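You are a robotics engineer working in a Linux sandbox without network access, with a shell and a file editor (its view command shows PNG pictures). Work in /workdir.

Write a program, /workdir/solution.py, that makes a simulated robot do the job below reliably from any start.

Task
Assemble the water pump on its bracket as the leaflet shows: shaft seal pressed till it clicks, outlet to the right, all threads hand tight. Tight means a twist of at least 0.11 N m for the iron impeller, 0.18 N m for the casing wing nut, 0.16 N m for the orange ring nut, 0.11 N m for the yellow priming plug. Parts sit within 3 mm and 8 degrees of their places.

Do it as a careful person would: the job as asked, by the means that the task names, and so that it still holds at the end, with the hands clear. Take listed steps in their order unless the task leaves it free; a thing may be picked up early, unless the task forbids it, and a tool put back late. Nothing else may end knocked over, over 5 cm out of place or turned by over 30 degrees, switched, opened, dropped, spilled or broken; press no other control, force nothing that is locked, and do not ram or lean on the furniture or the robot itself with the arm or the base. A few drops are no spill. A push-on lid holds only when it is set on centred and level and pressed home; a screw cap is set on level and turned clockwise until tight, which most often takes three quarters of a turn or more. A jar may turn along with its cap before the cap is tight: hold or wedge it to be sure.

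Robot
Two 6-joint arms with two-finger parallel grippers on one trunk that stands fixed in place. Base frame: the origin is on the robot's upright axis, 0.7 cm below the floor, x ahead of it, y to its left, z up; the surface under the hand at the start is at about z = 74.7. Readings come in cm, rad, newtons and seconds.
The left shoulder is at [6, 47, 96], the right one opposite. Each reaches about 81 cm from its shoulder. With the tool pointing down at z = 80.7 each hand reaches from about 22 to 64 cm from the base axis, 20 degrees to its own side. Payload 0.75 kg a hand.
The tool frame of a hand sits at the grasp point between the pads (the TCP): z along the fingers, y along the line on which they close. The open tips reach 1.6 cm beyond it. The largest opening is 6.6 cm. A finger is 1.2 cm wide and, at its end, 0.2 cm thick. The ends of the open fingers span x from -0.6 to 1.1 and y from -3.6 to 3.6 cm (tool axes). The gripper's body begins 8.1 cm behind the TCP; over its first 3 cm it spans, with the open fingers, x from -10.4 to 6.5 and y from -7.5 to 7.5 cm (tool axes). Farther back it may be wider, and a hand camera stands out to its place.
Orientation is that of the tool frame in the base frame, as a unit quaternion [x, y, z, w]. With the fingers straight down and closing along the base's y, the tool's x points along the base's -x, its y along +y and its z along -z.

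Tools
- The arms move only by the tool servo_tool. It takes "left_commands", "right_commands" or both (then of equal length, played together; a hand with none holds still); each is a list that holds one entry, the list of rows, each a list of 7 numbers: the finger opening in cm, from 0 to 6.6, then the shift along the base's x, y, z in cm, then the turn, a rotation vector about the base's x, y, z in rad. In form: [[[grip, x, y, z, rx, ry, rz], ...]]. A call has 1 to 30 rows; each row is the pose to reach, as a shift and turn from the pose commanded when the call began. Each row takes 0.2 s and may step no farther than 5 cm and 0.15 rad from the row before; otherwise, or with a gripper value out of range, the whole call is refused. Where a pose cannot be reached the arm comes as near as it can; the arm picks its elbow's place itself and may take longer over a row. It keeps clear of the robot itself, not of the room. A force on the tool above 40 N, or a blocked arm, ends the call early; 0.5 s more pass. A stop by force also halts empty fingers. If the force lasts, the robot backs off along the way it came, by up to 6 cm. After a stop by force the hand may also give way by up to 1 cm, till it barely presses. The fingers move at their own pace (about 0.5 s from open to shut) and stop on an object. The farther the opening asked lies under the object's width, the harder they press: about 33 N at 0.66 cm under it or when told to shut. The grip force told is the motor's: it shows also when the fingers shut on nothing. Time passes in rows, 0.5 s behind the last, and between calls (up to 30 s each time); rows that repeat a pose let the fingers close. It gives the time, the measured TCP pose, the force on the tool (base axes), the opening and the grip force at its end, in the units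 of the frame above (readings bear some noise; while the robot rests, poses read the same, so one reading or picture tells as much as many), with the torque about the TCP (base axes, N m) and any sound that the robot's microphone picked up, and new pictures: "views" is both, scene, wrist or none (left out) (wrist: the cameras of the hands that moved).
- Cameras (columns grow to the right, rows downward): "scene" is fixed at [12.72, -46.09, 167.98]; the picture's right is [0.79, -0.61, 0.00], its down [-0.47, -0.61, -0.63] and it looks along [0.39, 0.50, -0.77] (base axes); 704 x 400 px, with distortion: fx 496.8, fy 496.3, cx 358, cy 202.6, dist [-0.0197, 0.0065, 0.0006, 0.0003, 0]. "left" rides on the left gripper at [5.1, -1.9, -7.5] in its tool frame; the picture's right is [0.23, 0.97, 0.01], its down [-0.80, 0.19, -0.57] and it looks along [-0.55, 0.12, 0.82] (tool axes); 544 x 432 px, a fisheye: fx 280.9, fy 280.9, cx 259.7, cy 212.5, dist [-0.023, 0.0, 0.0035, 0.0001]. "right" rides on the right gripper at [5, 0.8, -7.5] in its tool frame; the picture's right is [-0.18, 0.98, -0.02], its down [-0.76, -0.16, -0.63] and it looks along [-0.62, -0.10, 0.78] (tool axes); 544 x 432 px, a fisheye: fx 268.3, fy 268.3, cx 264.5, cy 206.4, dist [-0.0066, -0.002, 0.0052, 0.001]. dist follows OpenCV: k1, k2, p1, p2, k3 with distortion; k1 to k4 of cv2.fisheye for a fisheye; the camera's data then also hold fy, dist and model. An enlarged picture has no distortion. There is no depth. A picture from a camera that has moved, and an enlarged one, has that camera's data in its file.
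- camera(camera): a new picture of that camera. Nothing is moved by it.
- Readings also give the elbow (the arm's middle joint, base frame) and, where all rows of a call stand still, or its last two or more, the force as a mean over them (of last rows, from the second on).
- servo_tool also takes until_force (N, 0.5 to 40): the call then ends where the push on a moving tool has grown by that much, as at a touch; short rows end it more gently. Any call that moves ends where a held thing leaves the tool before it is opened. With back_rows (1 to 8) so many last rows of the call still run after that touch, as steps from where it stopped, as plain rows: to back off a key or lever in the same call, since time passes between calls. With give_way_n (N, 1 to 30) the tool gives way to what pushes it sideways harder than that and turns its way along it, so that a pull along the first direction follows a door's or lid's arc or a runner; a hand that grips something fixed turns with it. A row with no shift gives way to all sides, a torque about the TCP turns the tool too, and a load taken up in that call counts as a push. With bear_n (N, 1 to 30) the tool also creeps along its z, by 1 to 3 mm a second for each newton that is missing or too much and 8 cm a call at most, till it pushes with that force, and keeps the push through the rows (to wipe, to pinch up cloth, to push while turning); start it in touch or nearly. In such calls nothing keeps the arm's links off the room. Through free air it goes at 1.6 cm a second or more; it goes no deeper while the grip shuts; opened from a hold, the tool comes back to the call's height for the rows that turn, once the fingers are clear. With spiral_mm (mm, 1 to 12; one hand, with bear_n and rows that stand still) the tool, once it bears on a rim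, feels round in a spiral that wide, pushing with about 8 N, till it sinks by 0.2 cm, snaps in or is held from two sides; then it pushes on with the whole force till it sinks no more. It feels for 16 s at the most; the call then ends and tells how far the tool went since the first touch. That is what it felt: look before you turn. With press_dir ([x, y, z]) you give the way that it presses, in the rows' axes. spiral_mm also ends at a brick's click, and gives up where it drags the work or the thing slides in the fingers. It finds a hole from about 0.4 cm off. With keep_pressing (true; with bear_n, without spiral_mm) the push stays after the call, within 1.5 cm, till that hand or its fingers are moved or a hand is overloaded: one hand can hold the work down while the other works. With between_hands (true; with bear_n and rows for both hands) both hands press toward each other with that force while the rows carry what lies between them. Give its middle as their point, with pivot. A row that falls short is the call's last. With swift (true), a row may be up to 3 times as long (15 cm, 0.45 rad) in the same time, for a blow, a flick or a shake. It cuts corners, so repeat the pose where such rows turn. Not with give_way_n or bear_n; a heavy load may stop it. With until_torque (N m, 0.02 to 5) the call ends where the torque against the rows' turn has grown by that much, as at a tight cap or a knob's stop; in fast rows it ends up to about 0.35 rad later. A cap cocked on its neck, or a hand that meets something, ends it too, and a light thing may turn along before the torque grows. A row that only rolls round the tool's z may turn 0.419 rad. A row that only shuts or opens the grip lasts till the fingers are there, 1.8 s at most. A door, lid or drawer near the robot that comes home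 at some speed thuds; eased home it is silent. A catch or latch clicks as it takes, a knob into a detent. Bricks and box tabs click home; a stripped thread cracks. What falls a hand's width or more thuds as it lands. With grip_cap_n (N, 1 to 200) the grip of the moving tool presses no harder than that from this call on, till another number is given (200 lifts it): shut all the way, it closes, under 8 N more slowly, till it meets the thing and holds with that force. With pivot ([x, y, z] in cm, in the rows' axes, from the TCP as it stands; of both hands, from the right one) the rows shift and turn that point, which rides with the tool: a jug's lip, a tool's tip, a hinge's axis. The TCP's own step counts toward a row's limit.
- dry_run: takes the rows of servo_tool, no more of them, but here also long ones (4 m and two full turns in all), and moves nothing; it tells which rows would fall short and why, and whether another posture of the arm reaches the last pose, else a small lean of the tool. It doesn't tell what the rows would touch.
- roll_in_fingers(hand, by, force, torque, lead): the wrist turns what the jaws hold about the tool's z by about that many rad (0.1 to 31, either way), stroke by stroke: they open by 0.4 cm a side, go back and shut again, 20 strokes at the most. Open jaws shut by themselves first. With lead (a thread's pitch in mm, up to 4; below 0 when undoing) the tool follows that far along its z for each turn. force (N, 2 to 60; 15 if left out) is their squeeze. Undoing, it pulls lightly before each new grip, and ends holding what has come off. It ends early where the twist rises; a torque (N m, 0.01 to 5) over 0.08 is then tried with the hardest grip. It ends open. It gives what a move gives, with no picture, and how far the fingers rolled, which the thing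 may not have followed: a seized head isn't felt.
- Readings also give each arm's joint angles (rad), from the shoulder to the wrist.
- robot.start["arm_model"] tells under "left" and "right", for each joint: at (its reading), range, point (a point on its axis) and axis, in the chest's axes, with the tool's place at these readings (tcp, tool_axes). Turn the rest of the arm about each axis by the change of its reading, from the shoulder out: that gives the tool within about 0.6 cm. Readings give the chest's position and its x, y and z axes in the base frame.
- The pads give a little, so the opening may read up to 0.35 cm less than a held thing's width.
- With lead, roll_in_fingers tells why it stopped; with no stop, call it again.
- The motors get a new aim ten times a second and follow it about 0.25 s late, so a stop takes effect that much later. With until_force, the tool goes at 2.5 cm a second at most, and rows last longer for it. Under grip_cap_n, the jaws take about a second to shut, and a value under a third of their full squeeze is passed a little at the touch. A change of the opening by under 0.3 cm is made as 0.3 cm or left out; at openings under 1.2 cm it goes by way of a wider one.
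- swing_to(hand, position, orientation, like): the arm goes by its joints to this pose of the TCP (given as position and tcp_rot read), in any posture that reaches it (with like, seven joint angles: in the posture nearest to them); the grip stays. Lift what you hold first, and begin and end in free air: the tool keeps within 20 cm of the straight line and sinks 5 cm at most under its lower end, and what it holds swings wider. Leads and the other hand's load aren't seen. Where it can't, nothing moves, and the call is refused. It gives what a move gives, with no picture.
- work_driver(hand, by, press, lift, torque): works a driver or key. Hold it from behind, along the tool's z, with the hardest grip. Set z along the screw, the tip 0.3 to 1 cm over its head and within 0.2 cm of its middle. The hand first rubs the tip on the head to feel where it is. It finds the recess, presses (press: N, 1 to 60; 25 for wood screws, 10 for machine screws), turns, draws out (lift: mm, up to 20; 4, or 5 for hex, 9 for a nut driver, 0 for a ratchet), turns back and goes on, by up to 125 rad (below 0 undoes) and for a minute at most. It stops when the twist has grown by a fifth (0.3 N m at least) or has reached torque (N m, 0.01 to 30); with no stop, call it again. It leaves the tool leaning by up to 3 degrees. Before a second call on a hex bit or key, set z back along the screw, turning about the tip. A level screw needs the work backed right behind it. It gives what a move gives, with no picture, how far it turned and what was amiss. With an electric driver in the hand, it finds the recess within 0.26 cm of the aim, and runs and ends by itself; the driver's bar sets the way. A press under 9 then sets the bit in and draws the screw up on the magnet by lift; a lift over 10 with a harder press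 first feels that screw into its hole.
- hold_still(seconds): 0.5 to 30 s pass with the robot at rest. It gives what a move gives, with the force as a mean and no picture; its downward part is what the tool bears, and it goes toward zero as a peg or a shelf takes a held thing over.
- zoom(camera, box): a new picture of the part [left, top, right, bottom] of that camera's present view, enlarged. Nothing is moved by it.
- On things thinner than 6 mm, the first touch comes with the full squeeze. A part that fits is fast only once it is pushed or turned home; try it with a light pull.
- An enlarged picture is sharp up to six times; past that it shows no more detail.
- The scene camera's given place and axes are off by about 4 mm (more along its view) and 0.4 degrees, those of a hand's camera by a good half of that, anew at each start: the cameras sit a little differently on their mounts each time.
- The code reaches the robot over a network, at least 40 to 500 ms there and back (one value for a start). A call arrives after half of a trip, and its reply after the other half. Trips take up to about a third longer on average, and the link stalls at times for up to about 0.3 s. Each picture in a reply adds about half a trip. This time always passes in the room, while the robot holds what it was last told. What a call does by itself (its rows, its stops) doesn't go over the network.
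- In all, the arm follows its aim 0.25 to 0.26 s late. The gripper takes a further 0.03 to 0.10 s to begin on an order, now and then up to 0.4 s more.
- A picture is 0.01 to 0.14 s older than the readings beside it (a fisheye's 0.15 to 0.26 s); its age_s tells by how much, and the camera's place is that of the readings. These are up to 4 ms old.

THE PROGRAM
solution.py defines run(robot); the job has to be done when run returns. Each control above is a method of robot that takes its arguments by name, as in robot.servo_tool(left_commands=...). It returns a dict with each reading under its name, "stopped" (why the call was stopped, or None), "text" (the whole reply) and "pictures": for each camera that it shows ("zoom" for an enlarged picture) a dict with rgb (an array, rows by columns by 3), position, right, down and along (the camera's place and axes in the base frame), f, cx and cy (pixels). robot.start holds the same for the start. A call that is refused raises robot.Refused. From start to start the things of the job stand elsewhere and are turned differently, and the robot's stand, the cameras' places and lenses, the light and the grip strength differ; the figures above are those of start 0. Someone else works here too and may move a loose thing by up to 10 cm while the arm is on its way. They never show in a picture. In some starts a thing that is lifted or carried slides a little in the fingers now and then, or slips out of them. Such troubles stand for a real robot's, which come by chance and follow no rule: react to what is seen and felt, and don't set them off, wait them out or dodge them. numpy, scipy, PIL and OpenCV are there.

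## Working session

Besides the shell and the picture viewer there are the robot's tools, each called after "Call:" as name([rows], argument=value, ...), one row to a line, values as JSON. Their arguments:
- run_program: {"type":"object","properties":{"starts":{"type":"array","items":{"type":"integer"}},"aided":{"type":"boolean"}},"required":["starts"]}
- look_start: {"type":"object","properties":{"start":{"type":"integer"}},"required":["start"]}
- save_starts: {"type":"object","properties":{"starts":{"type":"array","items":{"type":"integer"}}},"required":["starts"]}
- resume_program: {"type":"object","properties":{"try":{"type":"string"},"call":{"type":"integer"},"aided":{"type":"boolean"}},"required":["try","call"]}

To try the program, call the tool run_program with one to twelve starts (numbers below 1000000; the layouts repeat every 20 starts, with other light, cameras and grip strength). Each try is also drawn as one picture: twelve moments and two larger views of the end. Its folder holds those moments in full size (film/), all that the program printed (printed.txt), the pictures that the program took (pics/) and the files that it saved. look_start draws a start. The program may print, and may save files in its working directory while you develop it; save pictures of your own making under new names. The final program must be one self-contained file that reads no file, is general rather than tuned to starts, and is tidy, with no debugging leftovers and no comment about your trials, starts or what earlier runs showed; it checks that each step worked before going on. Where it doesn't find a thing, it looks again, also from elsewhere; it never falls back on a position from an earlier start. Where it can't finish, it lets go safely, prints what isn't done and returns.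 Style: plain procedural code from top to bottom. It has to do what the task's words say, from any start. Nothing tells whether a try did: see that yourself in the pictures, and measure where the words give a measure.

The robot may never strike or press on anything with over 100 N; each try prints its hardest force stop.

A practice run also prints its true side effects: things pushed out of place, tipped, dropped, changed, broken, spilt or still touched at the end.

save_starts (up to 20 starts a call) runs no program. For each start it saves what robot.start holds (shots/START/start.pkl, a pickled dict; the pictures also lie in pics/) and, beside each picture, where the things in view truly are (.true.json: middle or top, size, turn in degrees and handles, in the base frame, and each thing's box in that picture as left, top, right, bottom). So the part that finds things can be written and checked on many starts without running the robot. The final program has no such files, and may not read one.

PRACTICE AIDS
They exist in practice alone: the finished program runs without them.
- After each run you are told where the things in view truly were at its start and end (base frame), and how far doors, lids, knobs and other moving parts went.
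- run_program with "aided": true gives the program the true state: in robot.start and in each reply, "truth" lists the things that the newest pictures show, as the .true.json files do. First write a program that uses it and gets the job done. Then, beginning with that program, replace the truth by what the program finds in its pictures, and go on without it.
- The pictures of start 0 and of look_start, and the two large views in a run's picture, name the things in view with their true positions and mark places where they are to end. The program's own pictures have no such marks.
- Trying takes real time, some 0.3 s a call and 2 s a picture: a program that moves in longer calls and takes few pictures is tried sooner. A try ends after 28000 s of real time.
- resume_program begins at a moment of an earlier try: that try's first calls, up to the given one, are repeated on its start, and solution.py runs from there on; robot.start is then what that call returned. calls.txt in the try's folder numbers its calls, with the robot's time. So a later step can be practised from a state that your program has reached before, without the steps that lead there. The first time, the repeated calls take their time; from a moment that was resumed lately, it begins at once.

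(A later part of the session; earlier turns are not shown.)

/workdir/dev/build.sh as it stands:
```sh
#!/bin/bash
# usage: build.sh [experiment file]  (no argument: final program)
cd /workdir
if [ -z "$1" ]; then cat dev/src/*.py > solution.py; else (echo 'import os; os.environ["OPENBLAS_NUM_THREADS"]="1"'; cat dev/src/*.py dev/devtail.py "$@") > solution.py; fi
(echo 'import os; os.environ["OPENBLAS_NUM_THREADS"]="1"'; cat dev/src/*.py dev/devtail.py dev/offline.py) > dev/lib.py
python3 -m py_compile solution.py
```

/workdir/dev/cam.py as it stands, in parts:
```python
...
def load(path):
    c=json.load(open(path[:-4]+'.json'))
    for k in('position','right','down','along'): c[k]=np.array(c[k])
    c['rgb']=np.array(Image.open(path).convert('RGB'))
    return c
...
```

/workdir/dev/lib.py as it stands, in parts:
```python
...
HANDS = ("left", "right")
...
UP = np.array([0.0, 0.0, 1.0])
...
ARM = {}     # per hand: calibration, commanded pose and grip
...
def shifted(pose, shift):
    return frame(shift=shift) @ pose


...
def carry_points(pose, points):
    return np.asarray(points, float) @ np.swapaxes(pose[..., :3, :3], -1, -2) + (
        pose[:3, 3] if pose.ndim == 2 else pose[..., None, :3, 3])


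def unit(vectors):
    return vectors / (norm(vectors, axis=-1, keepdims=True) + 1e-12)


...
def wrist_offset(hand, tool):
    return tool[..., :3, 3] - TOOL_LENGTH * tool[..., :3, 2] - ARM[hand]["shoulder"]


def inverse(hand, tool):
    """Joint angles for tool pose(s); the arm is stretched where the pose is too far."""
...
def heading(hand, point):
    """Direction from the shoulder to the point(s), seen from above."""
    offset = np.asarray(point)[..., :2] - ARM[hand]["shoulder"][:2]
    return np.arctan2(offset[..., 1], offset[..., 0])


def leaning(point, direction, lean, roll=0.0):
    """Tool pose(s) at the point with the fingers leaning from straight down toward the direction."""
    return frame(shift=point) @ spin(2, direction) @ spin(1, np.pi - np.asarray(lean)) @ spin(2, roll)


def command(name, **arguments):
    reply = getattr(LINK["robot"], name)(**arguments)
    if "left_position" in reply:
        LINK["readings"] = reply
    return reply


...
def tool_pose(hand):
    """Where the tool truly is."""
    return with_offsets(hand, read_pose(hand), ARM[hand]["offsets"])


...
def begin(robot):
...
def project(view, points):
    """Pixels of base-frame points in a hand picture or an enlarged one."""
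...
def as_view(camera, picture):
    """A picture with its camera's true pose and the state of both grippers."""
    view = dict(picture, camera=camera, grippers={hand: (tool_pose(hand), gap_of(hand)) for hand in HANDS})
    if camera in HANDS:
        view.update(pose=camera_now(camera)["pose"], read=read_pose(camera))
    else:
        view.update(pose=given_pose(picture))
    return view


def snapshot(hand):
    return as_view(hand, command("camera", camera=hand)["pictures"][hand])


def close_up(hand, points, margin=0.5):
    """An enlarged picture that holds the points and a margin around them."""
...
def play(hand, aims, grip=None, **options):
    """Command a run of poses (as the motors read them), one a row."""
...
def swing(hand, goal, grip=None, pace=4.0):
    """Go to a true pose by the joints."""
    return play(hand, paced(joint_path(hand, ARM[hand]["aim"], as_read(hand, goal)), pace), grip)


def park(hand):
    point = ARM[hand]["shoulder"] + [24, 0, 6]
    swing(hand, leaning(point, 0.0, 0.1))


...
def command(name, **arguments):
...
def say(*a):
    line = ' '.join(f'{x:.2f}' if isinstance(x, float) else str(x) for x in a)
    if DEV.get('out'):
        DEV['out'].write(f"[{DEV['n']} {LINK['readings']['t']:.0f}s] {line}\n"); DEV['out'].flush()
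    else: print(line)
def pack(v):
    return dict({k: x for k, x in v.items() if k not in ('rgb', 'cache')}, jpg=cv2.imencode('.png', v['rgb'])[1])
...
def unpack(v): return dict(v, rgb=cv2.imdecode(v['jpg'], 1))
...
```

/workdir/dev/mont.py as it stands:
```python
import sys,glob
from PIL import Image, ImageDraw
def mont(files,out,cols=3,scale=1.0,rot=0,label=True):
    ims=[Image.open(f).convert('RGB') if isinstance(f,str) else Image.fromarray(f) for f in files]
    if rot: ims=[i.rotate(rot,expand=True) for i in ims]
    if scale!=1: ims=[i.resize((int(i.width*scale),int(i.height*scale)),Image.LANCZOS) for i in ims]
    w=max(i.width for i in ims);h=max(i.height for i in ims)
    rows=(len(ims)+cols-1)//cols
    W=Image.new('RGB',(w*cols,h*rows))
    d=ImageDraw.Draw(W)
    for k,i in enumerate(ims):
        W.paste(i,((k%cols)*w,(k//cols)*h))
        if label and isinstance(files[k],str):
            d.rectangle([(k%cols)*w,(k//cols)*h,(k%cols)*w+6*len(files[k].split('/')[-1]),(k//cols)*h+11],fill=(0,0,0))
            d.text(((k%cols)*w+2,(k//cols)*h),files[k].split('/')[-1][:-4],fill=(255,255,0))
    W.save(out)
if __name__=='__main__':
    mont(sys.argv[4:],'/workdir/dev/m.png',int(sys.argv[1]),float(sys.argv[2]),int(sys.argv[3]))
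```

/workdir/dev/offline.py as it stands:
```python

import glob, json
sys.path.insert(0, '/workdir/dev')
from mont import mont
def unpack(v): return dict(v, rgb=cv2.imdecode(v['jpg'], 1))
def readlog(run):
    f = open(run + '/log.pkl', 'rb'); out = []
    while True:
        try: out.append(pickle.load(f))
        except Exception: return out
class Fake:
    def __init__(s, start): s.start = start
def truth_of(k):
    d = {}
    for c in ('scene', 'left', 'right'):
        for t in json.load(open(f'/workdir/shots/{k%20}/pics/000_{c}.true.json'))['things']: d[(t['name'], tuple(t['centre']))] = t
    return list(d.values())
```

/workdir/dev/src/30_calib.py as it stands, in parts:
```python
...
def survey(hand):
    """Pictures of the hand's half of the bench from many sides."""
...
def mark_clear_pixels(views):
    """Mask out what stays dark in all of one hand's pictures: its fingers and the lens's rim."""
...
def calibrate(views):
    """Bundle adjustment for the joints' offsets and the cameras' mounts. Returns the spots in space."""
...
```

View /workdir/dev/m.png

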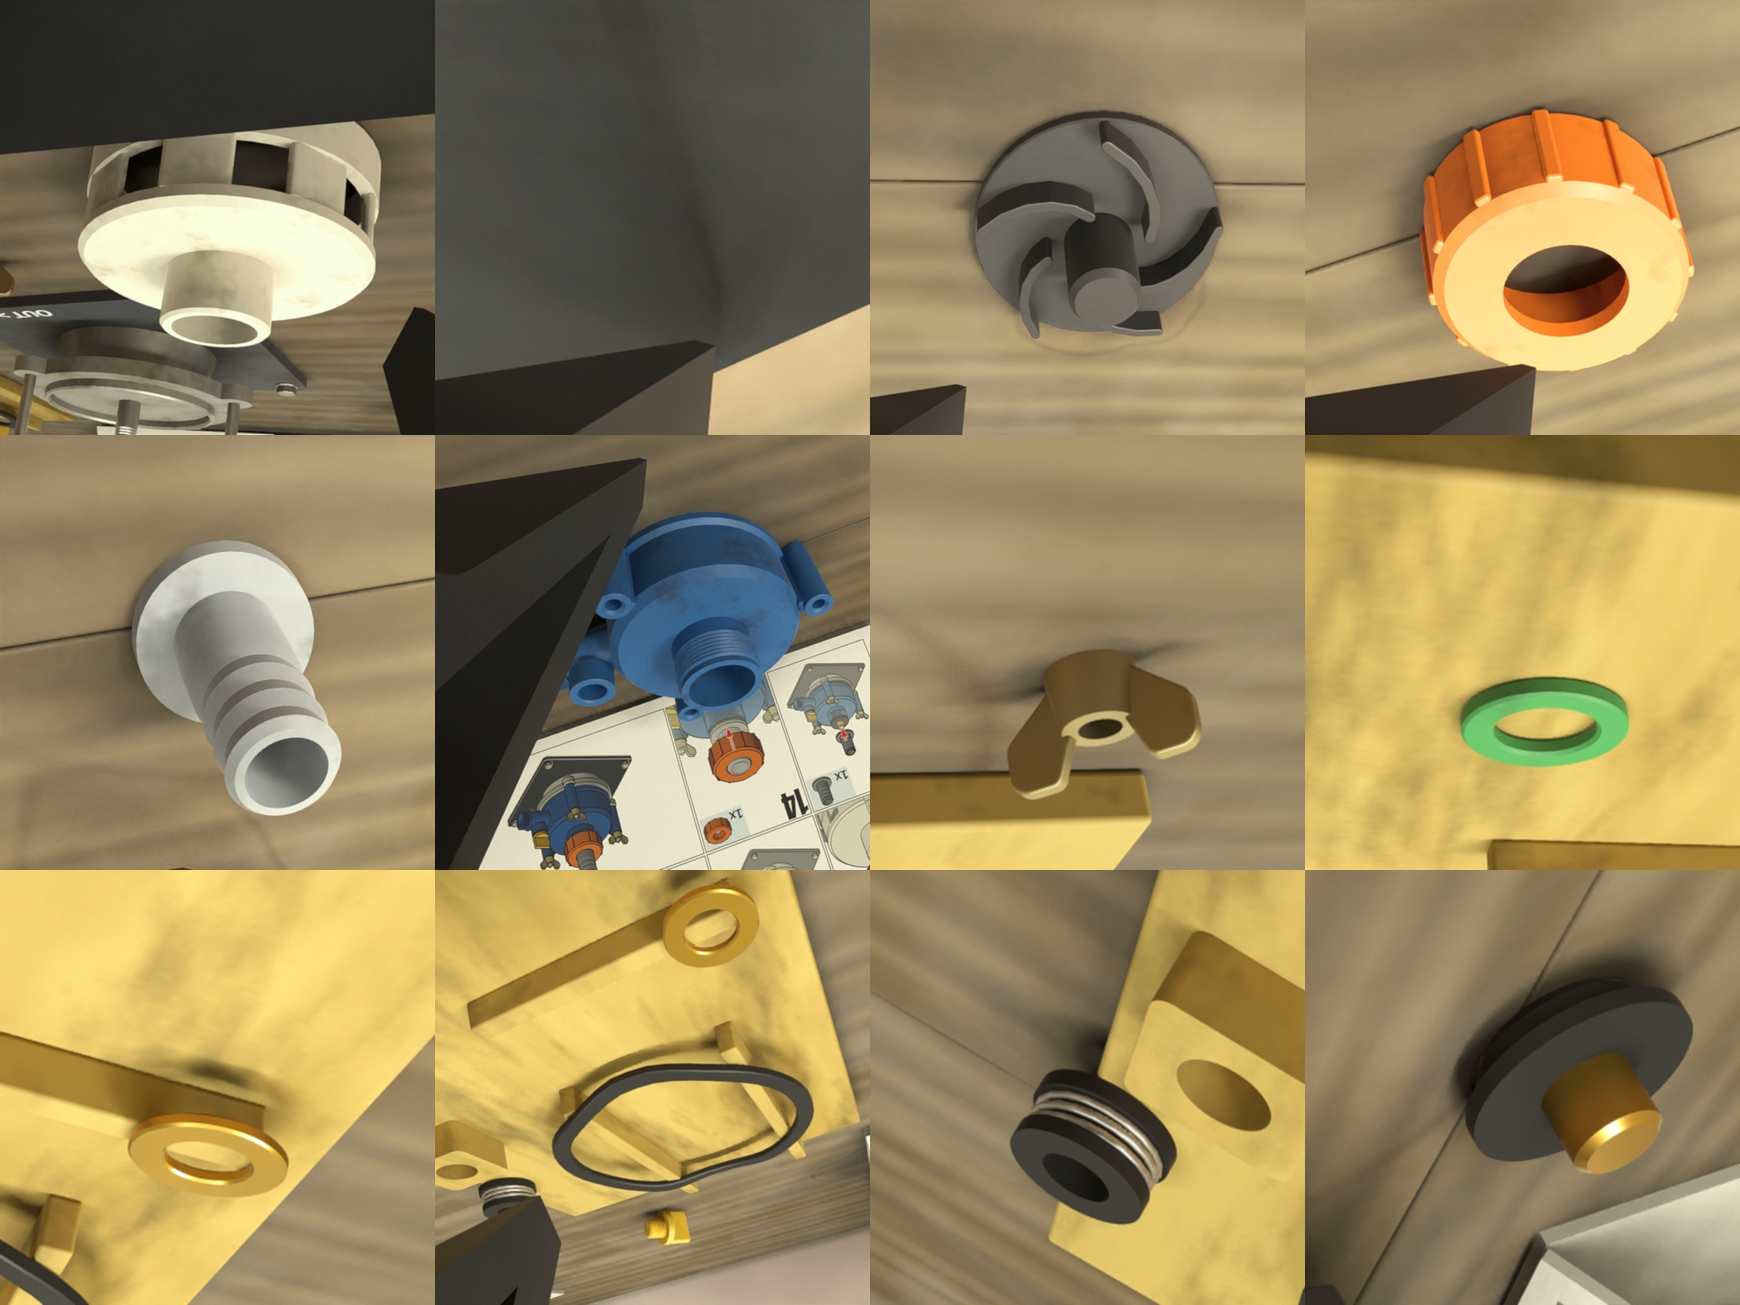

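View /workdir/dev/m2.png

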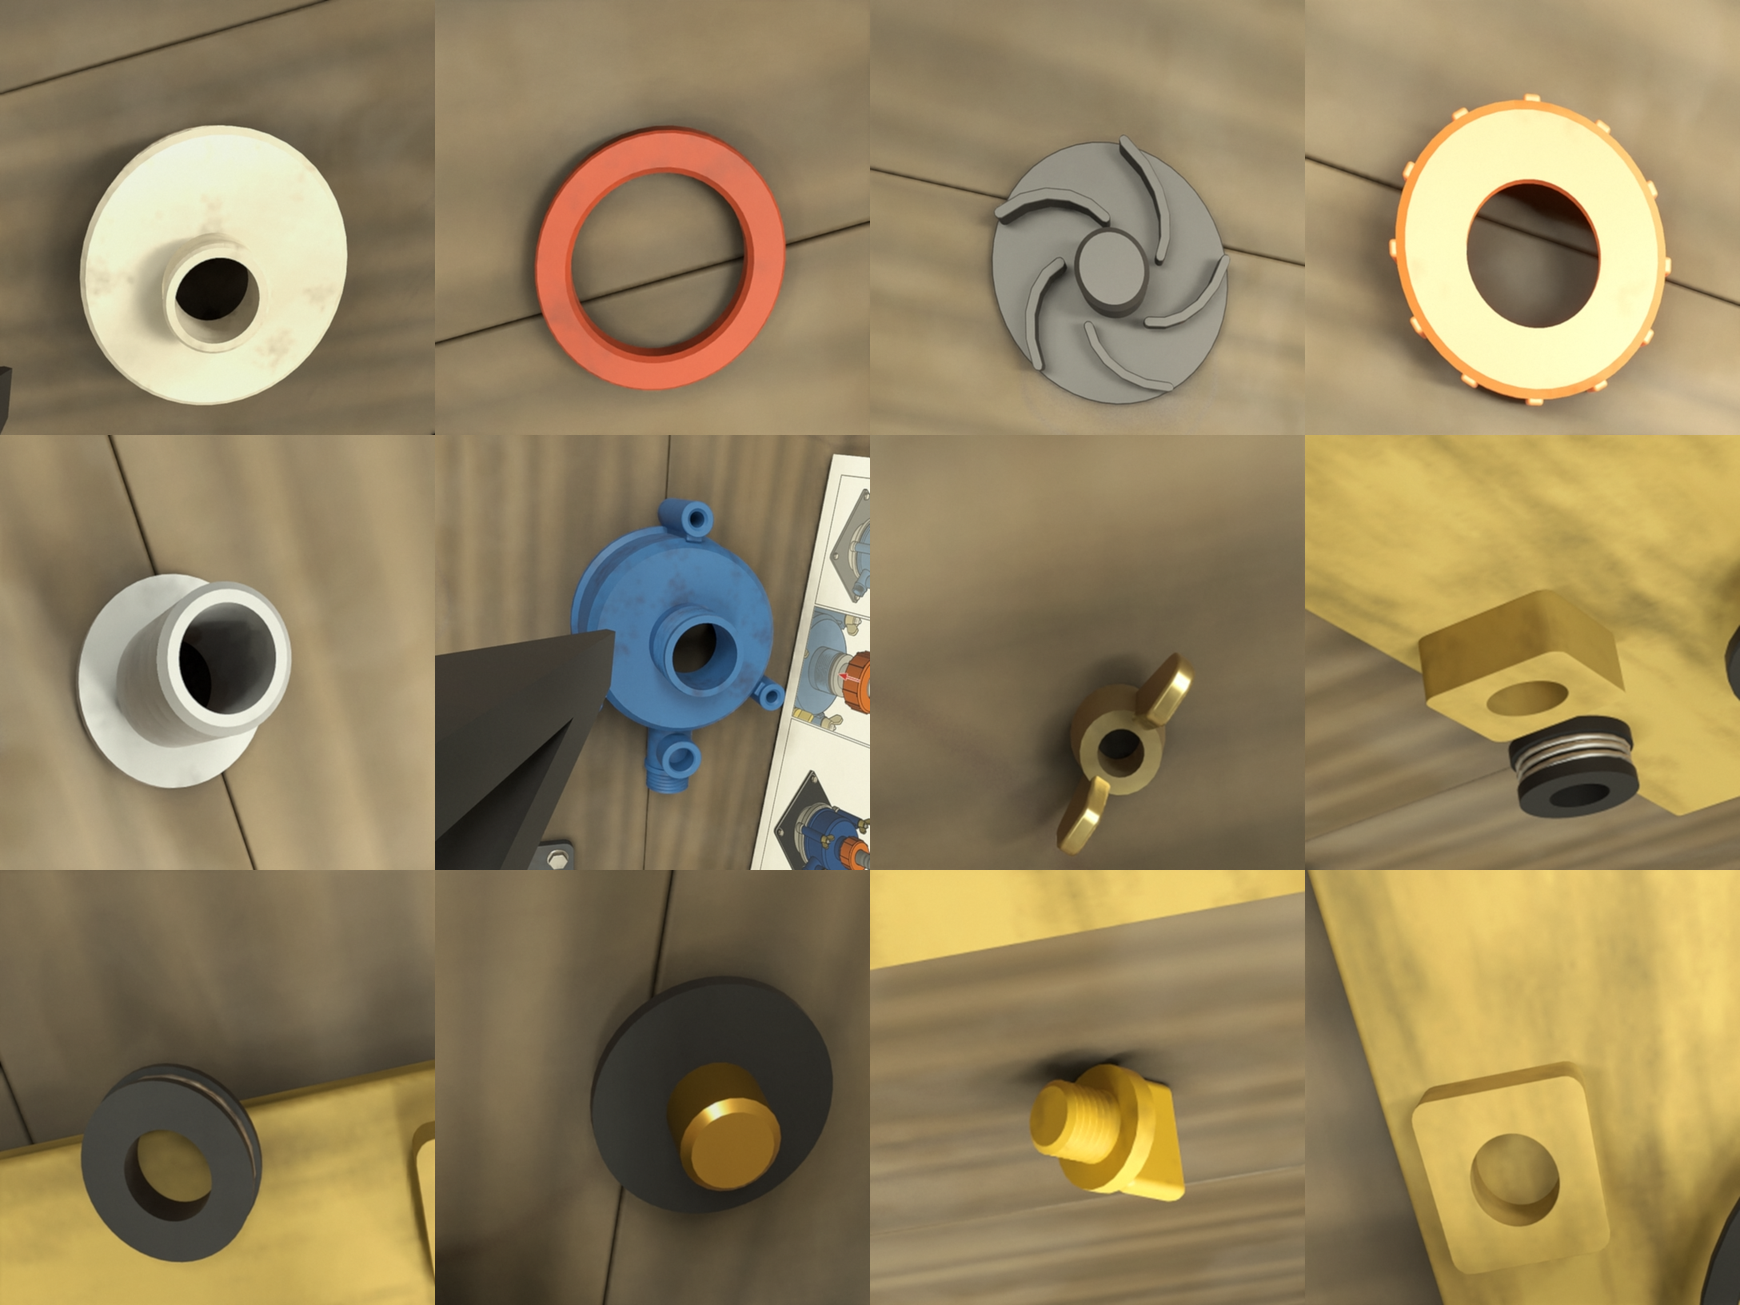

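```bash
cd /workdir/dev; python3 -c "
from lib import *
P=pickle.load(open('../runs/007_start0/pics.pkl','rb'))
mont(['../runs/003_start0/pics/%03d_zoom.png'%i for i in (13,14,16,17,4,5,7,8)],'m.png',4,0.8,180)
mont([P[i][2]['rgb'] for i in (54,55,57,62,63,65,66,67)],'m2.png',4,0.8)
for i in (54,57,62,65,66): print(P[i][0],P[i][1],P[i][3]['left_finger_gap'],P[i][3]['right_finger_gap'])
"
```

```text
grip left 6.6 6.6
self right 6.6 6.6
grip left 6.6 2.01
self right 6.6 2.01
grip left 6.6 2.01
```

View /workdir/dev/m.png

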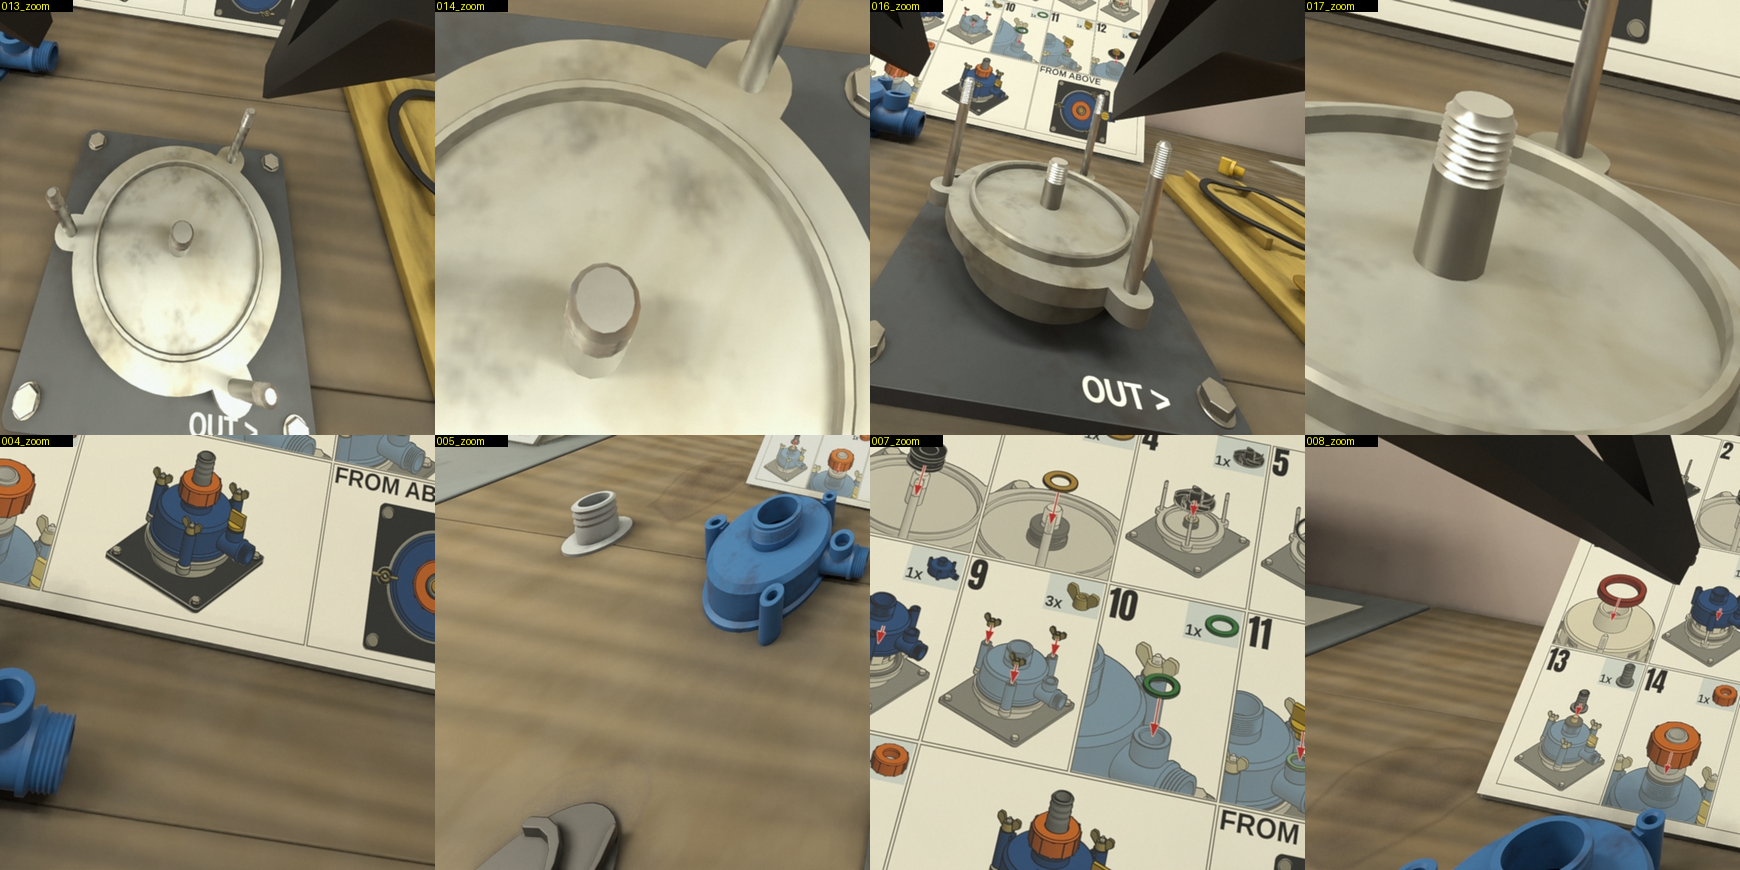

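View /workdir/dev/m2.png

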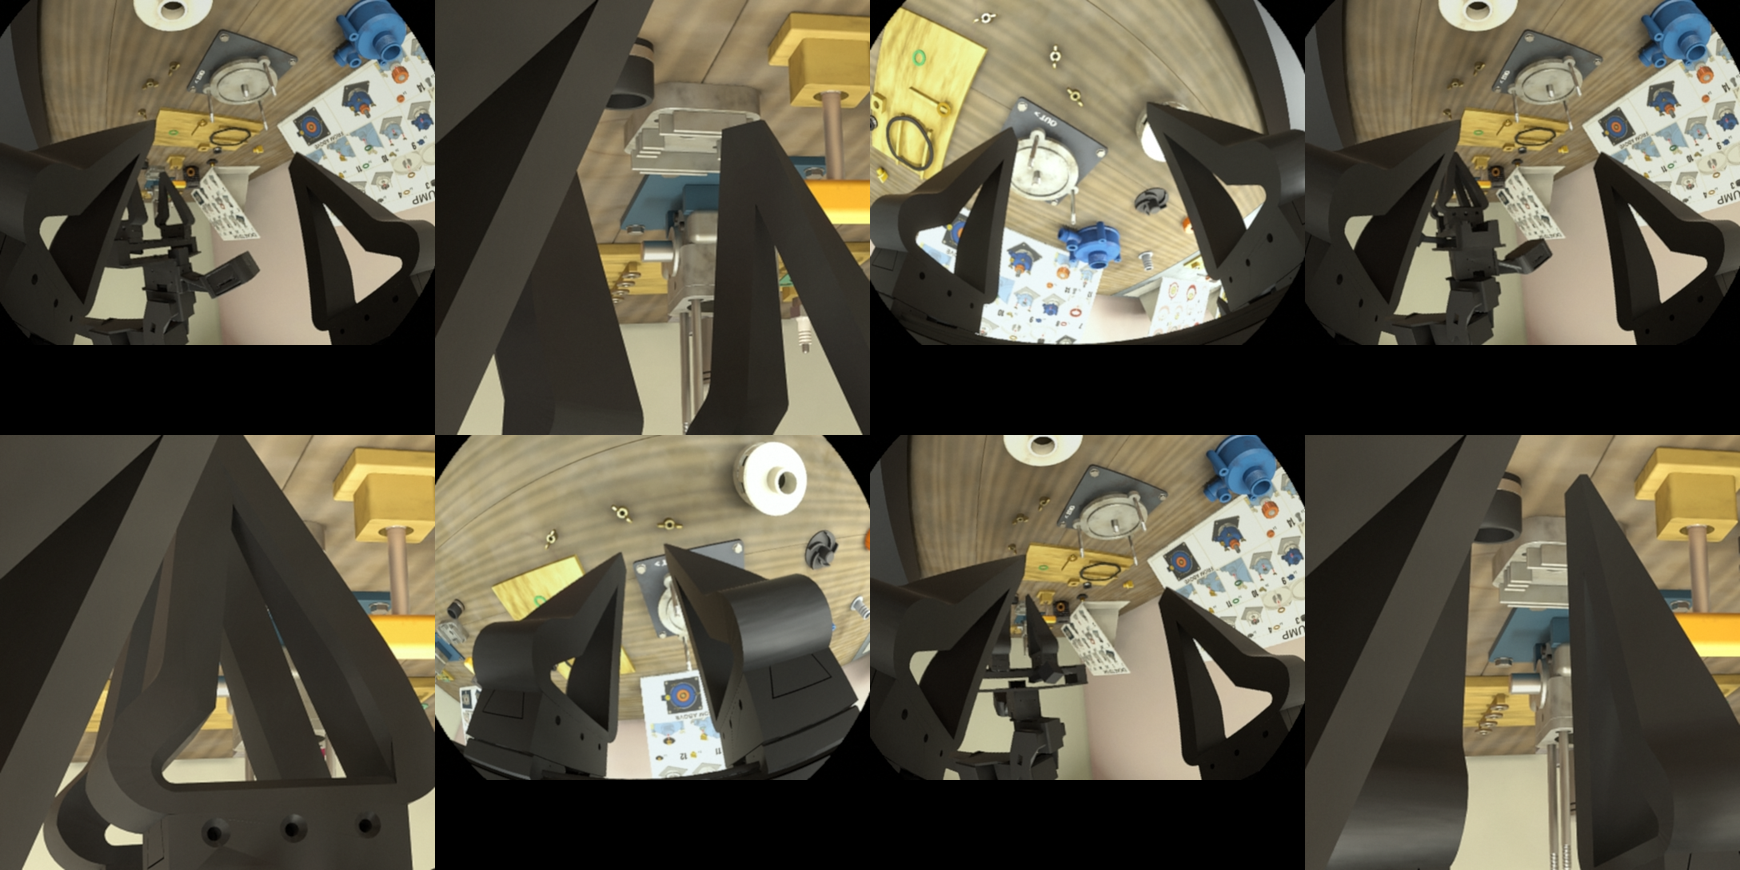

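```bash
cd /workdir/dev; cat > e2.py <<'EOF'
def eye(hand, point, dist, direction, lean, roll=0.0):
    pose = leaning(np.zeros(3), heading(hand, point) + direction, lean, roll)
    local = ARM[hand]['mount'][:3, 3] + dist * unit(np.array([-0.25, -0.05 * ARM[hand]['mount'][1, 3], 1]))
    pose[:3, 3] = point - pose[:3, :3] @ local
    return pose
def experiment(robot):
    begin(robot)
    park('right')
    views = survey('left') + survey('right')
    mark_clear_pixels(views[:12]); mark_clear_pixels(views[12:]); calibrate(views)
    out = []
    def shot(tag, hand, pts, margin):
        command('hold_still', seconds=0.5)
        v = close_up(hand, pts, margin) if pts is not None else snapshot(hand)
        out.append(pack(dict(v, tag=tag)))
    def go(hand, pose):
        r = norm(wrist_offset(hand, pose)); q = inverse(hand, pose)
        if r > 59.5 or pose[2, 3] < 79.5 or abs(q[3]) > 3 or abs(q[5]) > 3:
            say('skip', hand, r, pose[:3, 3], q); return False
        swing(hand, shifted(tool_pose(hand), UP * max(0, 94 - tool_pose(hand)[2, 3]))) if tool_pose(hand)[2, 3] < 92 else None
        swing(hand, shifted(pose, UP * max(0, 92 - pose[2, 3]) - 2 * unit(pose[:3, 2] * [1, 1, 0])))
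        swing(hand, pose); return True
    B = np.array([49.5, 2.5, 80.5])
    for hand in HANDS:
        for dist, d, lean in [(22, 0, 0.15), (20, 0, 0.5), (20, 0.7, 0.6), (20, -0.7, 0.6), (22, 0, 0.95)]:
            if go(hand, eye(hand, B, dist, d, lean)):
                shot('bracket', hand, None, 0); shot('bracket', hand, B, 8.5); shot('shaft', hand, B, 3)
        go(hand, eye(hand, B + [-8, 0, 0], 28, 0, 0.1))
        for gap in (6.6, 4.0, 2.0, 0.0):
            play(hand, [ARM[hand]['aim']] * 4, gap)
            shot('finger', hand, None, 0)
            for s in (-1, 1):
                shot('tip', hand, carry_points(tool_pose(hand), [[0.2, s * gap / 2, 0.6]]), 1.6)
        play(hand, [ARM[hand]['aim']] * 4, 6.6)
        items = [('casing', [57.8, 23.0, 78], 22, 8.5), ('diffuser', [32.5, 10.5, 77.1], 20, 5), ('red', [24.3, 22.1, 75], 18, 2.6), ('impeller', [42.5, 22.3, 76], 18, 4)] if hand == 'left' else [
            ('plug', [73.9, -21.5, 75.8], 18, 2), ('nut', [37.4, -15.2, 75.4], 17, 2), ('valve', [66.8, -36, 75.8], 20, 2.5), ('gasket', [59.7, -16.6, 76.6], 20, 6)]
        for tag, p, dist, m in items:
            p = np.array(p)
            for d, lean in {'casing': [(0, 0), (0, .6), (.9, .6)], 'diffuser': [(-.6, .6)], 'red': [(-.9, .5)], 'impeller': [(0, .6)], 'plug': [(0, .35), (-.6, .6)], 'nut': [(0, -.2), (0, .6), (.9, .6)], 'valve': [(0, .2)], 'gasket': [(0, .05), (.5, .6)]}[tag]:
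                if go(hand, eye(hand, p, dist, d, lean)): shot(tag, hand, p, m)
        swing(hand, shifted(tool_pose(hand), UP * 10)); park(hand)
    P = np.array([35, 8, 95.])
    swing('right', leaning(P - [3, 6, -3], heading('right', P), 1.0))
    mid = P - 7 * leaning(P, heading('right', P), 1.35)[:3, 2]
    swing('left', eye('left', mid, 30, 0, 0.45))
    for roll in np.arange(-2.75, 2.8, 0.5):
        swing('right', leaning(P, heading('right', P), 1.35, roll), 2.0)
        shot('gripper', 'left', mid, 13)
    pickle.dump((ARM, out), open('views.pkl', 'wb'))
EOF
python3 - <<'EOF'
import pickle,numpy as np
d=pickle.load(open('/workdir/runs/010_start0/cal.pkl','rb')); X=d[1]
P=X[(X[:,2]>77.5)&(X[:,2]<80)&(abs(X[:,0]-50)<8)&(abs(X[:,1])<10)]; print(P.round(1))
EOF
./build.sh dev/e2.py
```

```text
[[46.5  1.6 78.1]
 [52.  -0.8 78.4]
 [52.1  1.  78.1]
 [52.1 -0.3 78.1]
 [44.6  0.2 78.2]
 [45.6  1.1 78.2]
 [45.   1.8 78.2]
 [45.   1.8 78.2]
 [52.8  3.9 78.1]
 [50.   7.2 77.9]
 [50.5  7.  78.1]
 [51.2  6.8 78.2]
 [52.6  3.2 78. ]
 [47.8  8.  78.5]
 [53.2  2.3 78.1]
 [54.3  2.1 77.8]
 [45.6 -1.6 78.3]
 [44.3 -1.2 78.1]
 [48.5  7.8 78.3]
 [48.5  7.8 78.3]]
```

Call:
run_program(starts=[0])

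```text
start 0: the program ran to its end; ended at 362 s after 293 calls; force stops 0; side effects: none; picture: runs/011_start0/film.png
truly, at the start (base frame, cm): brass shim middle [49.9, -13.3, 76.5], turned -85.0 degrees; cream diffuser middle [32.5, 10.5, 77.1], turned -14.0 degrees; red neck ring middle [24.3, 22.1, 75.0]; large casing gasket middle [59.7, -16.6, 76.6], turned -84.0 degrees; blue pump casing middle [57.8, 22.4, 78.0], turned -81.0 degrees; check valve middle [66.8, -36.0, 75.8], turned 68.0 degrees; grey hose tail middle [55.2, 40.3, 76.9], turned -66.0 degrees; green plug washer middle [46.4, -20.4, 75.8], turned -61.0 degrees; shaft seal middle [61.8, -25.5, 76.2], turned 6.0 degrees; iron impeller middle [42.5, 22.3, 76.0], turned -14.0 degrees; casing wing nut middle [36.0, -6.1, 75.4], turned 39.0 degrees; casing wing nut middle [38.0, -1.1, 75.4], turned 82.0 degrees; casing wing nut middle [37.4, -15.2, 75.4], turned 139.0 degrees; orange ring nut middle [39.5, 36.5, 75.7], turned 112.0 degrees; yellow priming plug middle [73.9, -21.5, 75.8], turned -130.0 degrees; yellow tee spanner middle [54.2, -37.1, 79.9], turned 8.0 degrees
truly, at the end (base frame, cm): brass shim middle [49.9, -13.3, 76.5], turned -85.0 degrees; cream diffuser middle [32.5, 10.5, 77.1], turned -14.0 degrees; red neck ring middle [24.3, 22.1, 75.0]; large casing gasket middle [59.7, -16.6, 76.6], turned -84.0 degrees; blue pump casing middle [57.8, 22.4, 78.0], turned -81.0 degrees; check valve middle [66.8, -36.0, 75.8], turned 68.0 degrees; grey hose tail middle [55.2, 40.3, 76.9], turned -66.0 degrees; green plug washer middle [46.4, -20.4, 75.8], turned -61.0 degrees; shaft seal middle [61.8, -25.5, 76.2], turned 6.0 degrees; iron impeller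 middle [42.5, 22.3, 76.0], turned -14.0 degrees; casing wing nut middle [36.0, -6.1, 75.4], turned 39.0 degrees; casing wing nut middle [38.0, -1.1, 75.4], turned 82.0 degrees; casing wing nut middle [37.4, -15.2, 75.4], turned 139.0 degrees; orange ring nut middle [39.5, 36.5, 75.7], turned 112.0 degrees; yellow priming plug middle [73.9, -21.5, 75.8], turned -130.0 degrees; water pump leaflet middle [76.4, 13.8, 88.3], turned -84.0 degrees
real 299 cpu 12 pics 92
```

```bash
cd /workdir/dev; cat ../runs/011_start0/out.txt; python3 -c "
from lib import *
A,V=pickle.load(open('../runs/011_start0/views.pkl','rb')); V=[unpack(v) for v in V]
print([(i,v['tag'],v['camera'][0]) for i,v in enumerate(V)])
mont([v['rgb'] for v in V if v['tag']=='gripper'],'m.png',4,0.65)
for h in HANDS: print(np.degrees(A[h]['offsets']),A[h]['mount'][:3,3])
"
```

```text
[109 153s] skip left 34.61 [41.34 10.68 88.15] [-0.8   0.32  2.12  3.13  0.25 -3.13]
[172 222s] skip right 63.11 [47.91  0.77 93.99] [ 0.85  1.09  0.2  -0.    1.71  0.  ]
[198 248s] skip right 38.52 [41.99 -5.97 88.21] [ 0.85  0.41  1.96 -3.13  0.17  3.14]
[198 248s] skip right 60.06 [39.11 -0.34 99.73] [ 0.95  0.84  0.46 -0.    1.74  0.01]
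[227 272s] skip right 63.43 [ 71.37 -22.56  85.24] [ 0.36  1.25  0.2   0.    1.35 -0.  ]
[227 272s] skip right 59.91 [ 69.02 -20.41  84.27] [ 0.51  1.15  0.49 -0.45  1.08  0.88]
[247 298s] skip right 61.53 [ 59.35 -16.83  88.35] [ 0.52  1.17  0.2   0.    1.72 -0.  ]
[(0, 'bracket', 'l'), (1, 'bracket', 'l'), (2, 'shaft', 'l'), (3, 'bracket', 'l'), (4, 'bracket', 'l'), (5, 'shaft', 'l'), (6, 'bracket', 'l'), (7, 'bracket', 'l'), (8, 'shaft', 'l'), (9, 'bracket', 'l'), (10, 'bracket', 'l'), (11, 'shaft', 'l'), (12, 'finger', 'l'), (13, 'tip', 'l'), (14, 'tip', 'l'), (15, 'finger', 'l'), (16, 'tip', 'l'), (17, 'tip', 'l'), (18, 'finger', 'l'), (19, 'tip', 'l'), (20, 'tip', 'l'), (21, 'finger', 'l'), (22, 'tip', 'l'), (23, 'tip', 'l'), (24, 'casing', 'l'), (25, 'casing', 'l'), (26, 'casing', 'l'), (27, 'diffuser', 'l'), (28, 'red', 'l'), (29, 'impeller', 'l'), (30, 'bracket', 'r'), (31, 'bracket', 'r'), (32, 'shaft', 'r'), (33, 'bracket', 'r'), (34, 'bracket', 'r'), (35, 'shaft', 'r'), (36, 'bracket', 'r'), (37, 'bracket', 'r'), (38, 'shaft', 'r'), (39, 'finger', 'r'), (40, 'tip', 'r'), (41, 'tip', 'r'), (42, 'finger', 'r'), (43, 'tip', 'r'), (44, 'tip', 'r'), (45, 'finger', 'r'), (46, 'tip', 'r'), (47, 'tip', 'r'), (48, 'finger', 'r'), (49, 'tip', 'r'), (50, 'tip', 'r'), (51, 'nut', 'r'), (52, 'nut', 'r'), (53, 'nut', 'r'), (54, 'valve', 'r'), (55, 'gasket', 'r'), (56, 'gripper', 'l'), (57, 'gripper', 'l'), (58, 'gripper', 'l'), (59, 'gripper', 'l'), (60, 'gripper', 'l'), (61, 'gripper', 'l'), (62, 'gripper', 'l'), (63, 'gripper', 'l'), (64, 'gripper', 'l'), (65, 'gripper', 'l'), (66, 'gripper', 'l'), (67, 'gripper', 'l')]
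[ 0.16 -0.06 -0.2   0.48 -1.32 -1.14] [ 4.82 -1.82 -7.42]
[-0.44  0.1  -0.51  1.75 -1.86  3.29] [ 5.02  0.82 -7.64]
```

View /workdir/dev/m.png

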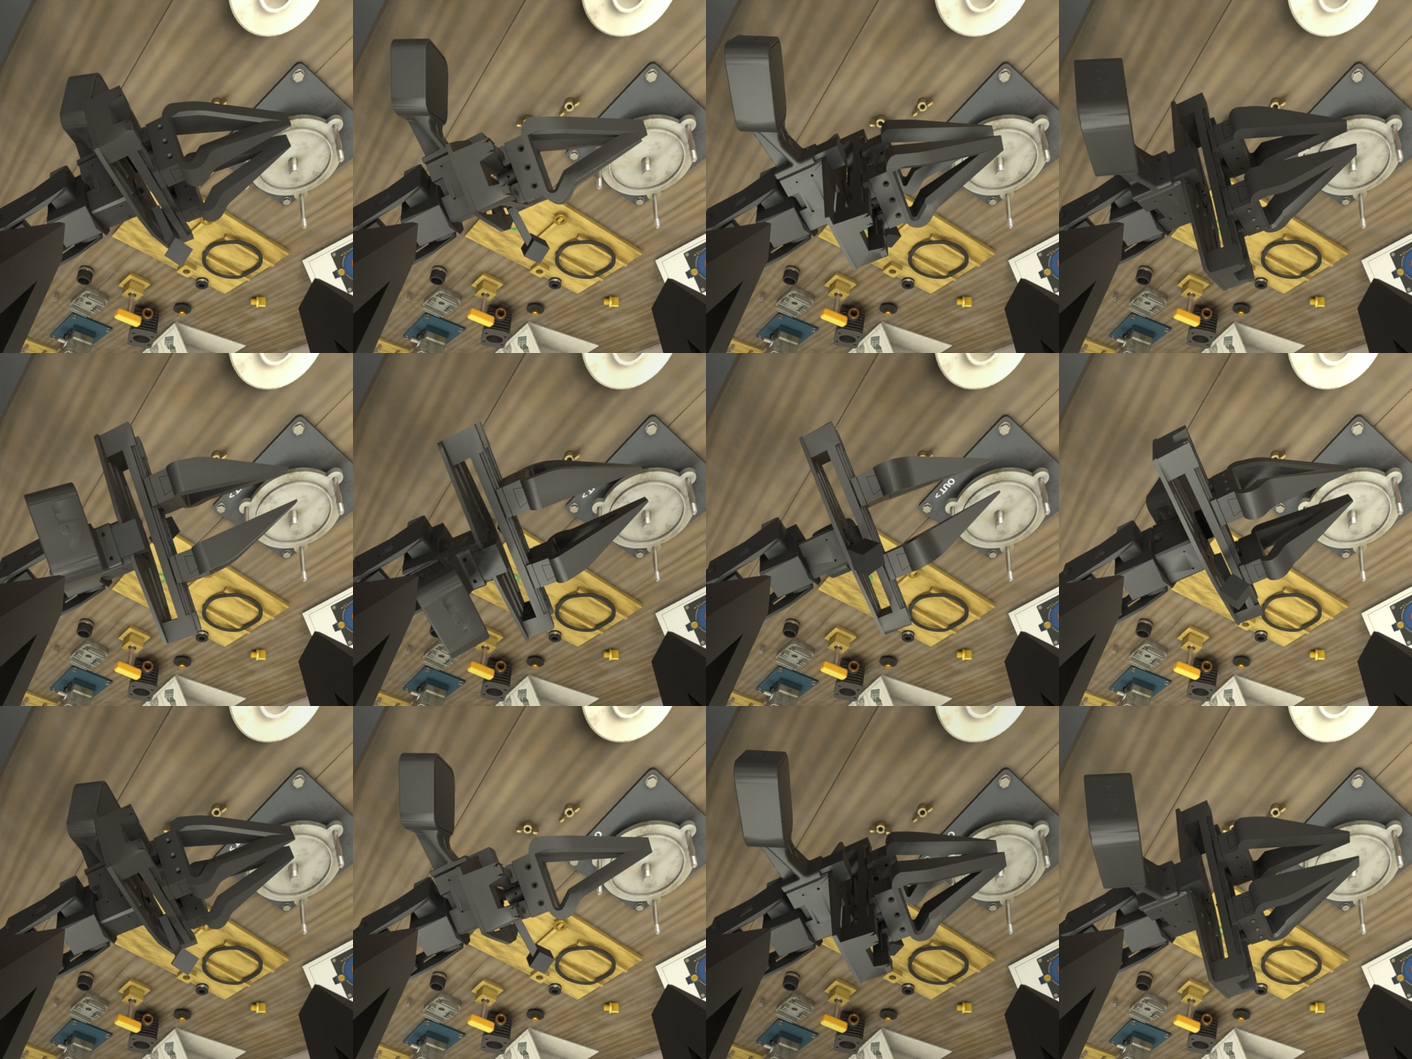

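```bash
cd /workdir/dev; cat > t_hull.py <<'EOF'
from lib import *
A,V=pickle.load(open('../runs/011_start0/views.pkl','rb')); V=[unpack(v) for v in V]
G=[v for v in V if v['tag']=='gripper']
xs,ys,zs=np.arange(-12,8,.15),np.arange(-8.5,8.5,.15),np.arange(-18,3,.15)
P=np.stack(np.meshgrid(xs,ys,zs,indexing='ij'),-1).reshape(-1,3).astype(np.float32)
cnt=np.zeros(len(P),int)
for v in G:
    im=cv2.GaussianBlur(v['rgb'],(0,0),.7).astype(float); m=((im[...,0]-im[...,2])<0.16*im[...,0]+3)&(im[...,0]<125)
    px=project(v,carry_points(v['grippers']['right'][0],P)).round().astype(int).clip(0,543)
    cnt+=~m[px[:,1],px[:,0]]
H=(cnt==0).reshape(len(xs),len(ys),len(zs))
def show(m,a,b):
    im=cv2.resize(np.repeat((255-np.minimum(m,1)*70-np.minimum(m*4,150))[...,None],3,2).astype(np.uint8),None,fx=5,fy=5,interpolation=0)
    for t in range(int(a[0]),int(a[-1])+1):
        y=int((t-a[0])/.15*5+2); cv2.line(im,(0,y),(2000,y),(255,0,0) if t==0 else (150,200,255),1); cv2.putText(im,str(t),(0,y),0,.4,(0,0,255))
    for t in range(int(b[0]),int(b[-1])+1):
        x=int((t-b[0])/.15*5+2); cv2.line(im,(x,0),(x,2000),(255,0,0) if t==0 else (150,200,255),1); cv2.putText(im,str(t),(x,10),0,.4,(0,0,255))
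    return im
mont([show(H.sum(1),xs,zs),show(H[xs>-4].sum(0),ys,zs)],'m.png',2)
mont([V[i]['rgb'] for i in (13,14,19,20,22,23,40,41,46,47,49,50)],'m2.png',6,0.55)
EOF
python3 t_hull.py
```

```text
(no output)
```

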